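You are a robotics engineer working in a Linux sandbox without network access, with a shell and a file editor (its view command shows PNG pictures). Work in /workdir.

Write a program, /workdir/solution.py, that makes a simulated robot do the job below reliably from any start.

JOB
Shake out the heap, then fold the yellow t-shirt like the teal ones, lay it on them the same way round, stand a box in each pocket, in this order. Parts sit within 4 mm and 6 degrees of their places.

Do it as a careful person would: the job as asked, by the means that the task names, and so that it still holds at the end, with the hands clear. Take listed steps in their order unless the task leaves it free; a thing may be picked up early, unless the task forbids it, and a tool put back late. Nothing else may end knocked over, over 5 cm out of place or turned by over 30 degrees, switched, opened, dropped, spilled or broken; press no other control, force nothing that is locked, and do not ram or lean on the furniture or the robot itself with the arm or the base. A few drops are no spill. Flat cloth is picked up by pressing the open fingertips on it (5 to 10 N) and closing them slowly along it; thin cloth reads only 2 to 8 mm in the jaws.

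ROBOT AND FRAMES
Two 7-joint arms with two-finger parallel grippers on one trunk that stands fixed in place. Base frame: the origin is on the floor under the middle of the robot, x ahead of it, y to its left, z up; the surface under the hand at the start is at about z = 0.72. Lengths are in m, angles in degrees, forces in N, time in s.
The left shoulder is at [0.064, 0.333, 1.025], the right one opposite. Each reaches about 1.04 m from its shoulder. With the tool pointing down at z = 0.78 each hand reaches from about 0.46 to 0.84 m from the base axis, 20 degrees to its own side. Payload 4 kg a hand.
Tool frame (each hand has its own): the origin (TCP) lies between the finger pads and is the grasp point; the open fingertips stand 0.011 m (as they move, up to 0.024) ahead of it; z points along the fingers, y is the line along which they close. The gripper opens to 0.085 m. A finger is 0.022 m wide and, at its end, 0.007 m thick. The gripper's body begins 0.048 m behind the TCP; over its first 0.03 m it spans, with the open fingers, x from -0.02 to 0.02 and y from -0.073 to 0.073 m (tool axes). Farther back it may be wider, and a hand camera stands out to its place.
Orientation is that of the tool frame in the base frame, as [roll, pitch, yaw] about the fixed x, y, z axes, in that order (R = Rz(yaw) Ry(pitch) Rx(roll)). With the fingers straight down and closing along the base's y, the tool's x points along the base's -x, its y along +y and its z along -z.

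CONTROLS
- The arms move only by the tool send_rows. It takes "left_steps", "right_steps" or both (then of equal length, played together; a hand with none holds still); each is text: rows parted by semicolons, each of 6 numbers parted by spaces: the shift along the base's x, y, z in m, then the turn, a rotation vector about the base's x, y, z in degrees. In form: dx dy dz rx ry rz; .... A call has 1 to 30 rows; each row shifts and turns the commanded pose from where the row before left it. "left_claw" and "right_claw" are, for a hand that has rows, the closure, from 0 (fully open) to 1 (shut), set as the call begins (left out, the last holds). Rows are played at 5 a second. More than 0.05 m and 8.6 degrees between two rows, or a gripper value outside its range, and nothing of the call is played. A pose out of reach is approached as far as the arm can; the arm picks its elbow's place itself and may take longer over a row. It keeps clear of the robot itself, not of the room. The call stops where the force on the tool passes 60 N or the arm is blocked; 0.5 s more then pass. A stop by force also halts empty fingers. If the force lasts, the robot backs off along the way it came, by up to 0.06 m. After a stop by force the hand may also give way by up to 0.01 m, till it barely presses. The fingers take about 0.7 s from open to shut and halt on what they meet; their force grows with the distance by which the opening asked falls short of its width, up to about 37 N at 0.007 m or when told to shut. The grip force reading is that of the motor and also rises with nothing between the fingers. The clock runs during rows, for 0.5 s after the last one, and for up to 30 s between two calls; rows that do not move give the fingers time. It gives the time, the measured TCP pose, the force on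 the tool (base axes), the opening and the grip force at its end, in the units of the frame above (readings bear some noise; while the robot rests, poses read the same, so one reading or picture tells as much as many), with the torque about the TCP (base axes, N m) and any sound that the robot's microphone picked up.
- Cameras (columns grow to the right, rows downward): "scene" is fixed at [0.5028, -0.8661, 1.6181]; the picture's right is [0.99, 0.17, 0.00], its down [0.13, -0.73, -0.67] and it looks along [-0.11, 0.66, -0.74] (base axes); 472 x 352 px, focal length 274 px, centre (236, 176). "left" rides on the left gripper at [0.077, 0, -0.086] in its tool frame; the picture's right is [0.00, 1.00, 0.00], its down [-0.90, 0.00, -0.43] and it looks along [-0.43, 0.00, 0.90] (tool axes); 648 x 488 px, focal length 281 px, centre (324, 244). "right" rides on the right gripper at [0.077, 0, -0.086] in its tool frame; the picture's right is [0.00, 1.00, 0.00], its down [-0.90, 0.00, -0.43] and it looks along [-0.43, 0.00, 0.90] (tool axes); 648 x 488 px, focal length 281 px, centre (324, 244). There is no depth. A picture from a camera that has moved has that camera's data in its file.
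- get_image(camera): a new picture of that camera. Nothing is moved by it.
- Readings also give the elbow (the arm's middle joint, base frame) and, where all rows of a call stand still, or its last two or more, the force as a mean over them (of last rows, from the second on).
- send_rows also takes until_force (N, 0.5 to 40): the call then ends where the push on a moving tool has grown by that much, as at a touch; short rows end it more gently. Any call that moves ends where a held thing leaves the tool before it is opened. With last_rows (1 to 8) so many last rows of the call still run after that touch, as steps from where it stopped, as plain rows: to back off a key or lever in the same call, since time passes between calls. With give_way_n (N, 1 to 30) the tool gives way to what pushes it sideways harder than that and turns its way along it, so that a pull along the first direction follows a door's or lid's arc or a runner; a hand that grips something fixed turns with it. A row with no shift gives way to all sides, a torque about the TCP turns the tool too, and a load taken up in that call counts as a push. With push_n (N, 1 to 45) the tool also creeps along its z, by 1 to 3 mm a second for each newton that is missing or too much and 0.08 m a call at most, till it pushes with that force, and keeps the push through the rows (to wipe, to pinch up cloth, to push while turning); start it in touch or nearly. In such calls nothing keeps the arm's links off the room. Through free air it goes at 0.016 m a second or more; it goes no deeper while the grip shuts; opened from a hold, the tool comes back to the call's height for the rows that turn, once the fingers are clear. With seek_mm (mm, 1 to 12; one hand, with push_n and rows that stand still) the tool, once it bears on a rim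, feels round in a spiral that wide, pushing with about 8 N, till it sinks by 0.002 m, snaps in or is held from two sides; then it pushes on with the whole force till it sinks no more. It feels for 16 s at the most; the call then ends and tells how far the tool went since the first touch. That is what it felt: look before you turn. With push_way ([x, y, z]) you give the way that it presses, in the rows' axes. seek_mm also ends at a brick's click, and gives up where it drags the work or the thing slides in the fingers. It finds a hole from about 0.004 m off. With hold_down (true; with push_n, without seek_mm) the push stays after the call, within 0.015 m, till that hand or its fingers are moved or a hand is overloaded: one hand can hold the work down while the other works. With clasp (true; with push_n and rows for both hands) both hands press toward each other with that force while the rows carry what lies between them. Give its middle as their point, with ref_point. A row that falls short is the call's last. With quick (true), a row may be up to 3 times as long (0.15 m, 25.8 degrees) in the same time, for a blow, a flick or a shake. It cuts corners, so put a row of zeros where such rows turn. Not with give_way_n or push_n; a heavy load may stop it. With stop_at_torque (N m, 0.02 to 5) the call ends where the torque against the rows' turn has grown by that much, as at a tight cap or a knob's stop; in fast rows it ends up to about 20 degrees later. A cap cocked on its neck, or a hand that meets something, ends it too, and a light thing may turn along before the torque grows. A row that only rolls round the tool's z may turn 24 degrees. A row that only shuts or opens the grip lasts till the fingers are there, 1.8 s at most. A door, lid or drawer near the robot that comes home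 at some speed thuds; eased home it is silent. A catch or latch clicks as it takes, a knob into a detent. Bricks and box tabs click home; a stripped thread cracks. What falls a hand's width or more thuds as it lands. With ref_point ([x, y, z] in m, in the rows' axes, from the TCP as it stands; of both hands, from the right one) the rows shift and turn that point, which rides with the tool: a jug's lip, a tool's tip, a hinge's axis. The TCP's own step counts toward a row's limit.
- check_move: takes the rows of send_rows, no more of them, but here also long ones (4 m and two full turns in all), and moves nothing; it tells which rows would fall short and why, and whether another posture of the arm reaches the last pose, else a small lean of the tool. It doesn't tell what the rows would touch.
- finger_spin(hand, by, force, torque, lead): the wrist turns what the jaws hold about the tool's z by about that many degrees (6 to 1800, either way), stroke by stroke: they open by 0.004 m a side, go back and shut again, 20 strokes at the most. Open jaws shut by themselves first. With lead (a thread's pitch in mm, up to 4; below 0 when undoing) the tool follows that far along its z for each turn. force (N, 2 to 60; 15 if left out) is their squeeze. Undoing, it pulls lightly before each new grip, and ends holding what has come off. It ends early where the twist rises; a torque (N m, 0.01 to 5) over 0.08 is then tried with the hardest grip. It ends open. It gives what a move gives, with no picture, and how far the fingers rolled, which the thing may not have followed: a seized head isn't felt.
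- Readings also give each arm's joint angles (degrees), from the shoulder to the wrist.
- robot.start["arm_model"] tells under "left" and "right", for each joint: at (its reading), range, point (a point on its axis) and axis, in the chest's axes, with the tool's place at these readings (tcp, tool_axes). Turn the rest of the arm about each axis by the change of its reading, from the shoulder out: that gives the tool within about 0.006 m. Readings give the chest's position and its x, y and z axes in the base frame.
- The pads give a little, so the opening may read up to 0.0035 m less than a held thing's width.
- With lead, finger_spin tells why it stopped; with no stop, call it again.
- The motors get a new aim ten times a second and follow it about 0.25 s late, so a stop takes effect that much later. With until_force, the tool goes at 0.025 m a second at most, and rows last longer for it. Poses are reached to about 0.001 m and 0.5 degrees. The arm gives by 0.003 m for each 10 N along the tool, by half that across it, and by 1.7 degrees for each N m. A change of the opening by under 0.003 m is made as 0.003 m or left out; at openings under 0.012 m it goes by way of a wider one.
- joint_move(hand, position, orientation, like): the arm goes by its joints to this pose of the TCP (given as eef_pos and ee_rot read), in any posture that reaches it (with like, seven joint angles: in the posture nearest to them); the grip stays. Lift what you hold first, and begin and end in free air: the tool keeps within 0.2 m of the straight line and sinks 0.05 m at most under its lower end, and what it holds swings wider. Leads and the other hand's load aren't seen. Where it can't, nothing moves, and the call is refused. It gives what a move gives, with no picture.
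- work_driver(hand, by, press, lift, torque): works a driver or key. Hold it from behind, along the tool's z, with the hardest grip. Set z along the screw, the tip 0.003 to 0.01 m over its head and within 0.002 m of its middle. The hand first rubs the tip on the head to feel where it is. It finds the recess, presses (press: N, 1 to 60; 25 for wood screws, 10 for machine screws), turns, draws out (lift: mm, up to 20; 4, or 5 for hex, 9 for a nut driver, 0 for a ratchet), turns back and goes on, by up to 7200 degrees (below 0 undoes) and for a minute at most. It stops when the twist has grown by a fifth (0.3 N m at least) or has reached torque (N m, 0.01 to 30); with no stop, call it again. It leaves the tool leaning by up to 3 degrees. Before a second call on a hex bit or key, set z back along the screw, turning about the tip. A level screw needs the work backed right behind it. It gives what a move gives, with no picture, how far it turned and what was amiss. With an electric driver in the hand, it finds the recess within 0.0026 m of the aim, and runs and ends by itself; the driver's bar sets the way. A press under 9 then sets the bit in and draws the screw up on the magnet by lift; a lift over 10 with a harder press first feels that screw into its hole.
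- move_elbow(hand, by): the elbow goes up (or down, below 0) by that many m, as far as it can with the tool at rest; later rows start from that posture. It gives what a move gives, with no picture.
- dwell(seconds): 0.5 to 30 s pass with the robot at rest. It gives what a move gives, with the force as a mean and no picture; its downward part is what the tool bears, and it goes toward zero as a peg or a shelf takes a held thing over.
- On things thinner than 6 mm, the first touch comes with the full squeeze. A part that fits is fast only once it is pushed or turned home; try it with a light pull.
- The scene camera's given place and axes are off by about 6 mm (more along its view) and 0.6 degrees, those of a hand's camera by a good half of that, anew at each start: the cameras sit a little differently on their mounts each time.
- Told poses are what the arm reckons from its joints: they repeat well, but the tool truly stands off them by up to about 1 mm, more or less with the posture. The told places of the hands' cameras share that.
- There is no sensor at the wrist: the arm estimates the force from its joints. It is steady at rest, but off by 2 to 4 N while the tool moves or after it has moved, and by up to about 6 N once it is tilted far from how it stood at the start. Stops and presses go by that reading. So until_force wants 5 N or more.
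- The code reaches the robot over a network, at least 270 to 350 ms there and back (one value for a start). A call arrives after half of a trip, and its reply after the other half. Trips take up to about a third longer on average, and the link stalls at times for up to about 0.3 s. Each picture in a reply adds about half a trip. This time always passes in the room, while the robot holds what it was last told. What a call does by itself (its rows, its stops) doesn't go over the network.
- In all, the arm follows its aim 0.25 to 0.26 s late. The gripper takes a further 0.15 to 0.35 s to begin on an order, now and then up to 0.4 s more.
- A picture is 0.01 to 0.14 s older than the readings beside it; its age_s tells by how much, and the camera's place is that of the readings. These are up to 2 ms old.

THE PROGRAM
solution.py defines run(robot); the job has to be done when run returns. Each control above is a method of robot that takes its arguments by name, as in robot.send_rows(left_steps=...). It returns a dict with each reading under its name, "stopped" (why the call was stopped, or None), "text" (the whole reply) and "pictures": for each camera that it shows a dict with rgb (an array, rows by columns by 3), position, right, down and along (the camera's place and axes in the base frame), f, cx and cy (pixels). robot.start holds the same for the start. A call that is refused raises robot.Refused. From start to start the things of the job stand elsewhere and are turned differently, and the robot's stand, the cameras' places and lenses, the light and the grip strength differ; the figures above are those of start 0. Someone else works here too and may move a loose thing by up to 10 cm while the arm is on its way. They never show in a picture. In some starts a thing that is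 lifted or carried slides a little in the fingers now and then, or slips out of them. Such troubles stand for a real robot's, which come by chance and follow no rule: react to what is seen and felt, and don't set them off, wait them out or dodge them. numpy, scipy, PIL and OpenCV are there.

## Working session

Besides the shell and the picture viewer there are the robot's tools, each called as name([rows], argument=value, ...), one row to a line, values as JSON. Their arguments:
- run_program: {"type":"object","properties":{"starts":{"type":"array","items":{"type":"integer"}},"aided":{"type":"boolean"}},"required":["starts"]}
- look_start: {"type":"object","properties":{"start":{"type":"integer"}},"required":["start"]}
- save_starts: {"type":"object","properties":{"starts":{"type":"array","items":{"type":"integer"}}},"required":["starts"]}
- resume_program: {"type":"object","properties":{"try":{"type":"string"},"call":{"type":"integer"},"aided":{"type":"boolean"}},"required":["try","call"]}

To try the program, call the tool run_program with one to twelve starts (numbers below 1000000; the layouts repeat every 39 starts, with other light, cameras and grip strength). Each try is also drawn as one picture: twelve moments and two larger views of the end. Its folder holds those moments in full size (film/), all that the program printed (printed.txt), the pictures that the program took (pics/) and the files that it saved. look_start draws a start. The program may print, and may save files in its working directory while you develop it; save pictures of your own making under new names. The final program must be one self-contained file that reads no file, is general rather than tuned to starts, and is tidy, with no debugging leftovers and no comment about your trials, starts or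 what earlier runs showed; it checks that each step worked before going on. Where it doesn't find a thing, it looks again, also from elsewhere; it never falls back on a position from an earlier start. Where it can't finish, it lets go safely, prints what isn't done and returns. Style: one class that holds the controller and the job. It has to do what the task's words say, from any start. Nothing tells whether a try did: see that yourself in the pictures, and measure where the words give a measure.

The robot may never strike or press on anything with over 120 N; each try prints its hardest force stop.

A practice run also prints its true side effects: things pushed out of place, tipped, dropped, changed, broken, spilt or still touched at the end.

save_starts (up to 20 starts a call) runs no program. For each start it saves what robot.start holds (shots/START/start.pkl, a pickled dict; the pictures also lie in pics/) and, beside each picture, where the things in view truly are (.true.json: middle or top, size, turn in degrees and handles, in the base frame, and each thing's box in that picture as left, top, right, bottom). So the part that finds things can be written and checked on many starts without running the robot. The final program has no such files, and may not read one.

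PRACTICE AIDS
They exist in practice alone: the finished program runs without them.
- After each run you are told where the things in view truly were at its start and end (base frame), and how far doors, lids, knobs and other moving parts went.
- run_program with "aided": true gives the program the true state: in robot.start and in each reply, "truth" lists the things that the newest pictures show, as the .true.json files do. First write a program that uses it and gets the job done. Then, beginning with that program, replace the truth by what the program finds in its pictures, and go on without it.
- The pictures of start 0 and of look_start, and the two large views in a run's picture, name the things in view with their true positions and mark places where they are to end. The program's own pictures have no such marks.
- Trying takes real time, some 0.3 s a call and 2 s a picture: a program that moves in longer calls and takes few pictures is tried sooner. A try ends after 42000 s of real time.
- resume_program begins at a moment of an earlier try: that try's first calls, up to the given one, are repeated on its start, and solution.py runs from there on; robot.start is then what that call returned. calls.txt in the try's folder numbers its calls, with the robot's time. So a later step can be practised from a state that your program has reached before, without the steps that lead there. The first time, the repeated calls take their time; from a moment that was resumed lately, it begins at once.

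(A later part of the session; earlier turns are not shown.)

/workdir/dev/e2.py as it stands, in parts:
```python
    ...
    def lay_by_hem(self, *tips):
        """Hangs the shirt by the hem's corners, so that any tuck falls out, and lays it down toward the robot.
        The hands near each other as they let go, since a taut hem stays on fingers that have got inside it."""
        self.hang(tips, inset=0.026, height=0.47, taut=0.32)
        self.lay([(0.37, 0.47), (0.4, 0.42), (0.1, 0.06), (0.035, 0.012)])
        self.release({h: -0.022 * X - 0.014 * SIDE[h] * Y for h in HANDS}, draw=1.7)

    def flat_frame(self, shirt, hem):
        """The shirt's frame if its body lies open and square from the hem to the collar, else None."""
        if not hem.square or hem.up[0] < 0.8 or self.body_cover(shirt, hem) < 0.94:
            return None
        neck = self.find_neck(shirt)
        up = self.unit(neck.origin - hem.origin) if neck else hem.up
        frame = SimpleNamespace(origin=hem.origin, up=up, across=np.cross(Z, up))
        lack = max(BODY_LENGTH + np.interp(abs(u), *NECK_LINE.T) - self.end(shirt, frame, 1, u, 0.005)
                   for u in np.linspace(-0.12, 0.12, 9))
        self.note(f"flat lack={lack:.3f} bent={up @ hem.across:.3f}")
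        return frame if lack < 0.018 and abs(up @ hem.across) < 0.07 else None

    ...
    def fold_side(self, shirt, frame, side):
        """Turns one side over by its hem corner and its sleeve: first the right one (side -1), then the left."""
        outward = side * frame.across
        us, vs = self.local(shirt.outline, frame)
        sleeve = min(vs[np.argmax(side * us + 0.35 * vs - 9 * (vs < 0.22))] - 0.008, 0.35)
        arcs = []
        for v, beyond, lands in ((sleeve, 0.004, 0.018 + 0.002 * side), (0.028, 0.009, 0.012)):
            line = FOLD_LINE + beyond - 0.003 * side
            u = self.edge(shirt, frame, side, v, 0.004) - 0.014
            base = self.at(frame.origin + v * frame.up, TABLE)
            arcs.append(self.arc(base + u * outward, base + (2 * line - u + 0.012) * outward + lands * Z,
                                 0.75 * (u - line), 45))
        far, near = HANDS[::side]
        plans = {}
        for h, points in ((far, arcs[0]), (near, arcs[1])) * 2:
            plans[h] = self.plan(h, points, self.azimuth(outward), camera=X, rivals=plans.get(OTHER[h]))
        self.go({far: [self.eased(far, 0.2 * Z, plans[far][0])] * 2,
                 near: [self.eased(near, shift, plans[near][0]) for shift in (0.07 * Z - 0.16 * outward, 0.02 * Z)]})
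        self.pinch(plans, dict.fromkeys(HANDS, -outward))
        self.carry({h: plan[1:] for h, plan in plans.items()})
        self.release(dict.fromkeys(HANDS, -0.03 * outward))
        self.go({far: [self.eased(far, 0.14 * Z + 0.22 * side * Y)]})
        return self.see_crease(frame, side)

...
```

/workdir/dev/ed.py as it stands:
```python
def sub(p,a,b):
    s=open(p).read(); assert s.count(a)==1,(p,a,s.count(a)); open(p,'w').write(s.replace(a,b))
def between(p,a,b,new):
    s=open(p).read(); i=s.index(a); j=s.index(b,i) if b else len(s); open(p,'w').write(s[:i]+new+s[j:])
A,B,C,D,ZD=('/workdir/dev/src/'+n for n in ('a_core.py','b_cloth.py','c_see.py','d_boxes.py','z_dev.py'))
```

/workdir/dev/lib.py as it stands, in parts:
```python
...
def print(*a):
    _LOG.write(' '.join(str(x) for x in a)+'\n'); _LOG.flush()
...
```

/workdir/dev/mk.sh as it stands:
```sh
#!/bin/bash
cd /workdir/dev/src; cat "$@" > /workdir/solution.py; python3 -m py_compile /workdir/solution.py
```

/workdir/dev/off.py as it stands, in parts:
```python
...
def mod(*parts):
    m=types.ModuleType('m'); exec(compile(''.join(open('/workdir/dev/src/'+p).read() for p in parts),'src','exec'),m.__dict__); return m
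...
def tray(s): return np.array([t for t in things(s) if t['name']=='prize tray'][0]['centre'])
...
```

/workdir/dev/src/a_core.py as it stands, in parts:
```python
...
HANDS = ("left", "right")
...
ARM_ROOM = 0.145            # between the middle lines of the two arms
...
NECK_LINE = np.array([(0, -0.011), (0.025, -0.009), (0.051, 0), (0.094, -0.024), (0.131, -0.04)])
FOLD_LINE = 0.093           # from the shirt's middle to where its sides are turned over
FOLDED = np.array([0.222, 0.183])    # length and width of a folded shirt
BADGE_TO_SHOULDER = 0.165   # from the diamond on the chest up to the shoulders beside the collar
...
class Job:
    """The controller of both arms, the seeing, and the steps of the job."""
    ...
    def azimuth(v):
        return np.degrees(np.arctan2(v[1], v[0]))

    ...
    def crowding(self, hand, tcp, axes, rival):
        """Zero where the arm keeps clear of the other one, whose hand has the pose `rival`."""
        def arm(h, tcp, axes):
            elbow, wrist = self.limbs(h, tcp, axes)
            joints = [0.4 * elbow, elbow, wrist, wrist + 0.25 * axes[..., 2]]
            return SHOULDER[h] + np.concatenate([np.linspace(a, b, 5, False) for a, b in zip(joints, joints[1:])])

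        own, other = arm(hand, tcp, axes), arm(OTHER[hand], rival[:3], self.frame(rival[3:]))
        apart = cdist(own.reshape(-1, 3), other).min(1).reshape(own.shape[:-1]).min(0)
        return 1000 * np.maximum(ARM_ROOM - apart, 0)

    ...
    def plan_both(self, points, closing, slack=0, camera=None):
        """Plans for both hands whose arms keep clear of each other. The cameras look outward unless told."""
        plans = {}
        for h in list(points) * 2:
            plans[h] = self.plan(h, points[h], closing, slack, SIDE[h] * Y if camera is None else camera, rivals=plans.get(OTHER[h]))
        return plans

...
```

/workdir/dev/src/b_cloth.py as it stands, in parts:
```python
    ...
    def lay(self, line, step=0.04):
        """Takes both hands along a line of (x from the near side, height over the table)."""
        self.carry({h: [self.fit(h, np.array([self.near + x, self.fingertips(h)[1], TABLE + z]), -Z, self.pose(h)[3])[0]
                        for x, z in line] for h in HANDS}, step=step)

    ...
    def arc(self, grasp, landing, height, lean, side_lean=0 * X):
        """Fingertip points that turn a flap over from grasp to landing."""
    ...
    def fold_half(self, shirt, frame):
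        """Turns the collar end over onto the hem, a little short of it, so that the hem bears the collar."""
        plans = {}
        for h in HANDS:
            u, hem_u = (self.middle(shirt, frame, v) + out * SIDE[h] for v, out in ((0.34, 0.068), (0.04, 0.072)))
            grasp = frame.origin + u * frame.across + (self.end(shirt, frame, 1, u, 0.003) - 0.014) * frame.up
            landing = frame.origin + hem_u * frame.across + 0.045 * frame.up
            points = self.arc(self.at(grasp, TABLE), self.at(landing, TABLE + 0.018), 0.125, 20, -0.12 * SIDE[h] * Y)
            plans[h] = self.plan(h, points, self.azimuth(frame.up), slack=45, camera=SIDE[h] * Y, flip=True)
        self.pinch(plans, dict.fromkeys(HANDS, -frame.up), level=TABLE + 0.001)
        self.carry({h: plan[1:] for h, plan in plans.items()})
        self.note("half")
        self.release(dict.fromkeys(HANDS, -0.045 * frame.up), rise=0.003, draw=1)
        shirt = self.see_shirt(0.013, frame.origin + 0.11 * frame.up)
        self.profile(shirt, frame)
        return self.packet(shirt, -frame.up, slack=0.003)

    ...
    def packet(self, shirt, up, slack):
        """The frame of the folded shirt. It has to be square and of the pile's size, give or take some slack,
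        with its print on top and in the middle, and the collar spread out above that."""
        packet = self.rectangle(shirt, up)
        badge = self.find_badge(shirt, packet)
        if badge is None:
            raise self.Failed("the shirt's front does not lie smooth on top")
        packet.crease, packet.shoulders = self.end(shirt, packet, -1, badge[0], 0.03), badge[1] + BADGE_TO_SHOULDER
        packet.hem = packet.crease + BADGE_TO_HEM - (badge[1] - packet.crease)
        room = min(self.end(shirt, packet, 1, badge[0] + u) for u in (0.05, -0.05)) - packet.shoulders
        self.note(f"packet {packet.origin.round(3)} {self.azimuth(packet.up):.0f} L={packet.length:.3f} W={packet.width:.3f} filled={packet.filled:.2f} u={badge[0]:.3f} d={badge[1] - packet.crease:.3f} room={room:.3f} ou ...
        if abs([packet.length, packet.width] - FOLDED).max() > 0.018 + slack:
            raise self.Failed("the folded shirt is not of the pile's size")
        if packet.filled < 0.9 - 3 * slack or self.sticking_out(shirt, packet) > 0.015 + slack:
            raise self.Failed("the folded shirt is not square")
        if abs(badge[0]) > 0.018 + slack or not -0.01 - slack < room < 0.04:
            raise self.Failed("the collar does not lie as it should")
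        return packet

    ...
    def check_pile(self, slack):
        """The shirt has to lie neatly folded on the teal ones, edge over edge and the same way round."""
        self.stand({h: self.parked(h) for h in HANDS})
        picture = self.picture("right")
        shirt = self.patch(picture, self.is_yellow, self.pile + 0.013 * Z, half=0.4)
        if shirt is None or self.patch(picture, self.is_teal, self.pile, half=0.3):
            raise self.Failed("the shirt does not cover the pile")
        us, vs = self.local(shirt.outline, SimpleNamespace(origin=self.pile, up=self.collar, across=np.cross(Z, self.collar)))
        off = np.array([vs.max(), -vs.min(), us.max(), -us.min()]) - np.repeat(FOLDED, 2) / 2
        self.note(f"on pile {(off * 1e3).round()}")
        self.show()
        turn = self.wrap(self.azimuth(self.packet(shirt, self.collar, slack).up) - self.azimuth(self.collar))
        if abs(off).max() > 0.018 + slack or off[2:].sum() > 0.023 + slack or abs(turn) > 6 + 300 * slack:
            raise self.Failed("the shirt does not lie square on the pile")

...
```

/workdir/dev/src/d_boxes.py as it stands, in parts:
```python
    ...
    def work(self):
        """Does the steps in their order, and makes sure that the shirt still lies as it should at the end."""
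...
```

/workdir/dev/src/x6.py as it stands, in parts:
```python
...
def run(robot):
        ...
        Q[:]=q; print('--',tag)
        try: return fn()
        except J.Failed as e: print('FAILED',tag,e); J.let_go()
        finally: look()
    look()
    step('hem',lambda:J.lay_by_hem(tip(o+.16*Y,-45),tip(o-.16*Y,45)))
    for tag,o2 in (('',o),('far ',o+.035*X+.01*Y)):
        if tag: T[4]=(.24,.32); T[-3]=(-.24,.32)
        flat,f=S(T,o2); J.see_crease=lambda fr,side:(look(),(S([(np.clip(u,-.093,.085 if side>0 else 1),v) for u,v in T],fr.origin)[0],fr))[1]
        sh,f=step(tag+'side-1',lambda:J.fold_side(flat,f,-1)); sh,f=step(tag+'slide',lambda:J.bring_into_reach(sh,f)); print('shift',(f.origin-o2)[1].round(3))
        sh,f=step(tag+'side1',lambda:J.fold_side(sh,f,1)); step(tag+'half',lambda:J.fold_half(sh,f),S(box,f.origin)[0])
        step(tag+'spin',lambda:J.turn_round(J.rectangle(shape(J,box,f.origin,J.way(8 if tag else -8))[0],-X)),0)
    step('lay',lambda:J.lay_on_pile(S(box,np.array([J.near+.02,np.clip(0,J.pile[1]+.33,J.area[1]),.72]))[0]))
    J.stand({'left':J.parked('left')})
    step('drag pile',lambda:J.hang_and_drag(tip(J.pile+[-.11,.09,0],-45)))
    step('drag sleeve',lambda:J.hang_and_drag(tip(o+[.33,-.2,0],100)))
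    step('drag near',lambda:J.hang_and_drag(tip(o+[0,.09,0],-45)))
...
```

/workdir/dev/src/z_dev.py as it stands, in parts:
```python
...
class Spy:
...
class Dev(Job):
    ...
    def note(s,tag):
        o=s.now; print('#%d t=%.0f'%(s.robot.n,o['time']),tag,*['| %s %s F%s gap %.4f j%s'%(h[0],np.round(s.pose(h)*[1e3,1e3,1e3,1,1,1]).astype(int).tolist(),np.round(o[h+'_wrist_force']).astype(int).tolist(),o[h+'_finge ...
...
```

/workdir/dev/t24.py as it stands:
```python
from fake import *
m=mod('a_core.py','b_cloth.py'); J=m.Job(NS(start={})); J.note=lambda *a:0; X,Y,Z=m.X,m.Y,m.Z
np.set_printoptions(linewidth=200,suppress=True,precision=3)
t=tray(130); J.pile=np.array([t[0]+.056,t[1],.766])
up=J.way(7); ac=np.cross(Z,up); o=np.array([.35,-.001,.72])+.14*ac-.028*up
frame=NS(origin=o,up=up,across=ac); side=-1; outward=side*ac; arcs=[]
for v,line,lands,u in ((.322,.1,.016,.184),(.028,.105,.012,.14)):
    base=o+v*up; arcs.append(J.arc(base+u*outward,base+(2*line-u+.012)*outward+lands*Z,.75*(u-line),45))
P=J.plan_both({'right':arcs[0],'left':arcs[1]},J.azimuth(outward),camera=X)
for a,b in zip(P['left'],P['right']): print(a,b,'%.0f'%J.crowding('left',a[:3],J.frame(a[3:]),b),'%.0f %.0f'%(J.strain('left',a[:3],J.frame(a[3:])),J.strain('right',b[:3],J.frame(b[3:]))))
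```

```bash
cd /workdir/dev; cat > e13.py <<'E'
from ed import *
sub(A,"        return 1000 * np.maximum(ARM_ROOM - apart, 0)","        return 1000 * np.maximum(ARM_ROOM - apart, 0) + 100 * np.maximum(ARM_ROOM + 0.035 - apart, 0)")
sub(A,'"""Zero where the arm keeps clear of the other one,','"""Zero where the arm keeps well clear of the other one,')
sub(A,"FOLD_LINE = 0.093           # from the shirt's middle to where its sides are turned over",
"FOLD_LINE = 0.09            # from the shirt's middle to the creases of its sides\nPIVOTS = {-1: (0.1, 0.111), 1: (0.094, 0.096)}    # and to where each side's sleeve and hem corner swing over")
sub(A,"FOLDED = np.array([0.222, 0.183])","FOLDED = np.array([0.224, 0.186])")
sub(B,"""        for v, beyond, lands in ((sleeve, 0.004, 0.018 + 0.002 * side), (0.028, 0.009, 0.012)):
            line = FOLD_LINE + beyond - 0.003 * side
""","""        for v, line, lands in zip((sleeve, 0.028), PIVOTS[side], (0.018 + 0.002 * side, 0.012)):
""")
sub(B,"landing = frame.origin + hem_u * frame.across + 0.045 * frame.up","landing = frame.origin + (hem_u + 0.003) * frame.across + 0.039 * frame.up")
sub(B,"self.lay([(0.37, 0.47), (0.4, 0.42), (0.1, 0.06), (0.035, 0.012)])","self.lay([(0.4, 0.47), (0.44, 0.41), (0.12, 0.06), (0.035, 0.012)])")
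sub(B,"lack < 0.018 and","lack < 0.016 and")
sub(B,"FOLDED).max() > 0.018 + slack:","FOLDED).max() > 0.02 + slack:")
sub(B,"if abs(off).max() > 0.018 + slack or off[2:].sum() > 0.023 + slack or abs(turn) > 6 + 300 * slack:",
"if abs(off).max() > 0.02 + slack or off[2:].sum() > 0.023 + slack or abs(turn) > 8 + 300 * slack:")
E
python e13.py; python t24.py | cut -c1-150; sed -i 's/np.clip(u,-.093,.085/np.clip(u,-.09,.082/' src/x6.py; time python t10.py 0,1,2,13,21,6,32,11 x6.py .15 2>&1 | cut -c1-200
```

```text
[   0.35    -0.001    0.743 -173.       0.       0.   ] [   0.648   -0.009    0.744 -173.       0.       3.   ] 0 0 0
[   0.347    0.004    0.755 -173.       9.      -6.   ] [   0.638   -0.002    0.771 -173.       6.     -21.   ] 0 0 0
[   0.347    0.013    0.765 -173.      15.      -3.   ] [   0.637    0.017    0.793 -173.      12.     -18.   ] 0 0 0
[   0.347    0.024    0.772 -173.      18.       0.   ] [   0.638    0.044    0.808 -173.      15.      -6.   ] 0 0 0
[   0.346    0.036    0.776 -173.      21.       0.   ] [   0.634    0.074    0.816 -173.      15.      -9.   ] 0 0 0
[   0.343    0.05     0.775 -173.      30.      -3.   ] [   0.628    0.104    0.815 -173.      18.     -15.   ] 0 0 0
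[   0.342    0.061    0.77  -173.      36.       0.   ] [   0.624    0.128    0.804 -173.      15.     -18.   ] 0 0 0
[   0.342    0.068    0.762 -173.      39.       0.   ] [   0.622    0.144    0.786 -173.      12.     -18.   ] 0 0 0
[   0.341    0.071    0.752 -173.      42.       0.   ] [   0.621    0.149    0.762 -173.      12.     -18.   ] 0 0 0
0
   [ 0.46 -0.33]
   diag hem lay_by_hem/hang/carry row 15/30 clear 0.145 Lf Rf
   diag hem lay_by_hem/release row 3/6 clear 0.136 Lh Rh
   j2 34 [('hem', 'carry', 'l', -23), ('hem', 'shake', 'l', -23), ('diag hem', 'carry', 'l', -20), ('diag hem', 'shake', 'l', -20)]
shift -0.056
1
   [ 0.56 -0.28]
   diag hem lay_by_hem/hang/carry row 14/30 clear 0.130 Lf Rf
   diag hem lay_by_hem/release row 3/6 clear 0.137 Lh Rh
   diag hem  row 1/13 clear 0.150 Lf Rf
   j2 17 [('hem', 'shake', 'l', -15), ('hem', 'carry', 'l', -14), ('diag hem', 'shake', 'l', -12), ('diag hem', 'carry', 'l', -11)]
shift -0.155
shift -0.165
2
   [ 0.46 -0.08]
   side1 fold_side/pinch row 5/7 clear 0.148 Lu Rf
   side1 fold_side/pinch/jaws row 1/1 clear 0.150 Lu Rf
   side1 fold_side/pinch row 1/2 clear 0.147 Lu Rf
   far side1 fold_side/pinch row 1/2 clear 0.150 Lu Rf
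   diag hem lay_by_hem/hang/pinch row 28/30 clear 0.095 Lu Rf
   diag hem lay_by_hem/hang/pinch row 1/7 clear 0.103 Lu Rf
   diag hem lay_by_hem/hang/pinch/jaws row 1/1 clear 0.146 Lu Rf
   diag hem lay_by_hem/hang/pinch row 1/2 clear 0.142 Lu Rf
   diag hem lay_by_hem/hang/carry row 8/30 clear 0.081 Lu Rf
   diag hem lay_by_hem/release row 6/6 clear 0.136 Lf Rf
   j2 35 [('diag hem', 'carry', 'l', -23), ('diag hem', 'shake', 'l', -23), ('hem', 'carry', 'l', -18), ('hem', 'shake', 'l', -18)]
shift -0.039
13
   [ 0.46 -0.23]
   side1 fold_side/pinch row 5/7 clear 0.147 Lu Rf
   side1 fold_side/pinch/jaws row 1/1 clear 0.149 Lu Rf
   side1 fold_side/pinch row 1/2 clear 0.146 Lu Rf
   diag hem lay_by_hem/hang/carry row 14/30 clear 0.140 Lf Rf
   diag hem lay_by_hem/release row 3/6 clear 0.137 Lh Rh
   j2 30 [('hem', 'carry', 'l', -25), ('hem', 'shake', 'l', -25), ('diag hem', 'carry', 'l', -24), ('diag hem', 'shake', 'l', -24)]
21
   [ 0.46 -0.58]
   diag hem lay_by_hem/release row 3/6 clear 0.136 Lf Rf
   diag hem  row 1/14 clear 0.147 Lf Rf
   j2 41 [('hem', 'carry', 'r', -24), ('hem', 'shake', 'r', -24), ('diag hem', 'carry', 'r', -22), ('diag hem', 'shake', 'r', -22)]
6
   [ 0.41 -0.38]
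   diag hem lay_by_hem/release row 3/6 clear 0.137 Lh Rh
   j2 48 [('hem', 'carry', 'l', -26), ('hem', 'shake', 'l', -26), ('diag', 'shake', 'l', -25), ('sleeves', 'shake', 'l', -23)]
shift -0.094
shift -0.126
32
   [ 0.56 -0.18]
   diag hem lay_by_hem/hang/carry row 18/30 clear 0.124 Lf Rf
   diag hem lay_by_hem/release row 3/6 clear 0.136 Lh Rh
   diag hem  row 1/13 clear 0.147 Lf Rf
   j2 17 [('hem', 'shake', 'l', -15), ('diag hem', 'shake', 'l', -15), ('hem', 'carry', 'l', -14), ('diag hem', 'carry', 'l', -14)]
shift -0.075
shift -0.111
11
   [ 0.61 -0.23]
   side1 fold_side/pinch row 5/7 clear 0.147 Lf Rf
   side1 fold_side/pinch row 1/2 clear 0.146 Lf Rf
   diag hem lay_by_hem/hang/carry row 15/30 clear 0.118 Lf Rf
   diag hem lay_by_hem/release row 3/6 clear 0.136 Lf Rf
   diag hem  row 1/13 clear 0.144 Lf Rf
   j2 15 [('hem', 'shake', 'l', -7), ('hem', 'carry', 'l', -5), ('diag hem', 'shake', 'l', -5), ('diag hem', 'carry', 'l', -4)]
real	1m18.882s
user	1m18.178s
sys	0m0.727s
```

```bash
cd /workdir/dev; cat > t28.py <<'E'
from fake import *
np.set_printoptions(linewidth=200,suppress=True,precision=3)
for s in (0,1,2,13,4,21,6,32,11):
  for pre in ('../src_039/',''):
    m=mod(pre+'a_core.py',pre+'b_cloth.py'); J=m.Job(NS(start={})); X,Y,Z=m.X,m.Y,m.Z
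    t=tray(s); J.pile=np.array([t[0]+.056,t[1],.766]); f=J.pile[0]-.255; near=np.clip(.31,f+.005,f+.04); y=np.clip(.15,t[1]+.4,t[1]+.45); out=f'{s:2} '
    for side in (-1,1):
        o=np.array([near+.005,y-(side>0)*{2:.155,13:.039,32:.094,11:.075}.get(s,0),.72]); outward=side*Y; arcs=[]
        for v,line,lands,u in ((.33,.097,.018,.184),(.028,.1,.012,.142)):
            base=o+v*X; arcs.append(J.arc(base+u*outward,base+(2*line-u+.012)*outward+lands*Z,.75*(u-line),45))
        far,nr=m.HANDS[::side]; P=J.plan_both({far:arcs[0],nr:arcs[1]},J.azimuth(outward),camera=X)
        for h in (far,nr): out+=f"| {h[0]} "+' '.join('%3d,%3d'%tuple(P[h][i][4:]) for i in (0,1,4,8))
    print(out)
E
python t28.py
```

```text
 0 | r   0,  3  15,  0  21, -9  24,-24| l   0,  0   6,  0  21,  0  45,  0| l   0,  0  -6,  0 -24,  0 -45, -3| r   0,  0  -6,  0 -24,  0 -45,  0
 0 | r   0,  3  15,  0  21, -9  18,-18| l   0,  0   6,  0  21,  0  45,  0| l   0, -3  -6,  0 -24,  0 -42,  0| r   0,  9 -12,  0 -24,  0 -48, -3
 1 | r   0,  0   3, -3   9,-15  15,-33| l   0,  0   6,  0  21,  0  45,  0| l   0, -6  -6,  0 -24,  0 -39, -6| r   0, -3  -6,  0 -24,  0 -45,  0
 1 | r   0,  0   3, -3   9,-15  15,-33| l   0,  0   6,  0  21,  0  48, -3| l   0,-12  -6,  0 -21,  0 -39, -6| r   0, -3 -15,  3 -27,  0 -51, -3
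 2 | r   0,-18   6,-18   0,-24  -9,-33| l   0,  0   6,  0  21,  0  45,  0| l   0, -3  -6,  0 -24,  0 -45,  0| r   0,  3  -6,  0 -24,  0 -45,  0
 2 | r   0,-18   3,-18   0,-24  -9,-33| l   0,  0   6,  0  21,  0  45,  0| l   0, -3  -6,  0 -21,  0 -45,  0| r   0,  3 -12,  6 -24,  0 -48, -3
13 | r   0,  3   6,-18  12, -9  18,-30| l   0,  0   6,  0  21,  0  45,  0| l   0,  0  -6,  0 -24,  0 -45, -3| r   0,  3  -6,  0 -24,  0 -45,  0
13 | r   0,  3   3,-18  12, -9  15,-27| l   0,  0   6,  0  21,  0  45,  0| l   0, -3  -6,  0 -24,  0 -42,  0| r   0,  9 -12,  3 -24,  0 -48, -3
 4 | r   0,  0   6,  0  12,-12   9,-21| l   0,  0   6,  0  21,  0  45,  0| l   0, -6  -6,  0 -24,  0 -45,  0| r   0,  0  -6,  3 -24,  0 -45,  0
 4 | r   0,  0   6,  0  12,-12   9,-21| l   0,  0   6,  0  21,  0  45,  0| l   0, -6  -6,  0 -24,  0 -45,  0| r   0,  0 -12,  6 -27,  0 -48, -6
21 | r   0,  3  15,  0  21,  0  45, -3| l   0,  3   9,  0  21,  0  45,  0| l   0,  0  -6,  0 -15, -6 -21,-24| r   0,  0  -6,  0 -24,  0 -45,  0
21 | r   0,  3  15, -3  21,  0  42,  0| l   0, 12  15,  3  21,  0  48, -3| l   0,  0  -6,  0 -15, -6 -18,-21| r   0,  0  -6,  0 -24,  0 -45,  0
 6 | r   0,  3  15,  0  21,  0  30,-12| l   0,  0   6,  0  21,  0  45,  3| l   0,  0  -6,  0 -24,  0 -45, -3| r   0,  0  -6,  0 -24,  0 -45,  0
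 6 | r   0,  3  15,  0  21,  0  24, -9| l   0,  0   6,  0  21,  0  45,  3| l   0,  0  -6,  0 -24,  0 -42,  0| r   0,  9  -9,  0 -24,  0 -45, -3
32 | r   0, -9   3, -9   3,-21   6,-39| l   0,  0   6,  0  21,  0  45,  0| l   0,  0  -6,  0 -24,  0 -39, -9| r   0,  3  -6,  0 -24,  0 -45,  0
32 | r   0, -9   3, -9   3,-21   6,-39| l   0,  0   6,  0  21,  0  48, -3| l   0, -3  -6,  0 -21,  0 -39, -9| r   0,  3 -12,  3 -27,  0 -48, -6
11 | r   0,-12   0,-12   6,-24   6,-39| l   0,  0   6,  0  21,  0  45,  0| l   0, -9  -6,  0 -21, -6 -33,-18| r   0,  0 -12,  0 -24,  0 -45,  0
11 | r   0,-12   0,-12   6,-24   6,-39| l   0, -6   6,  0  24,  0  48, -3| l   0, -9  -6,  0 -21, -6 -33,-18| r   0, -3 -18,  0 -30, -3 -51, -3
```

```bash
cd /workdir/dev; cat > src/x13.py <<'E'
def run(robot):
    j=Dev(Spy(robot)); j.v=dict(turns=6,rounds=0); print('real',time.time()); j.work(); j.note('end'); print('real',time.time())
E
./mk.sh a_core.py b_cloth.py c_see.py d_boxes.py z_dev.py x13.py; cp -r src src_040; tail -32 src/d_boxes.py
```

```text
            for foot in feet:
                box, near = self.see_box(foot, ground)
                if box and not self.is_seated(box):
                    heights = self.height_map(box, covered | near, ground)
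                    options.append((*self.plan_box(box, heights, seated), box, heights))
                    self.report(box, *options[-1][:3])
                    if options[-1][0] < 100:
                        break
            cost, *plan = min(options, key=lambda option: option[0])
            if cost < 600:
                self.move_box(*plan)
        raise self.Failed("not every pocket holds a box")

    # ------------------------------------------------------------------ the job

    def work(self):
        """Does the steps in their order, and makes sure that the shirt still lies as it should at the end."""
        left_to_do = "the shirt and the boxes"
        try:
            self.survey()
            self.calibrate_cameras()
            self.fold_and_lay()
            left_to_do = "the boxes"
            self.fill_pockets()
            left_to_do = "the shirt, which did not stay as it was laid"
            self.check_pile(slack=0.012)
            print("done")
        except (self.Failed, self.robot.Refused) as trouble:
            print(f"not done: {left_to_do} ({trouble})")
            if self.pile is not None:
                self.let_go()
                self.stand({h: self.parked(h) for h in HANDS})
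```

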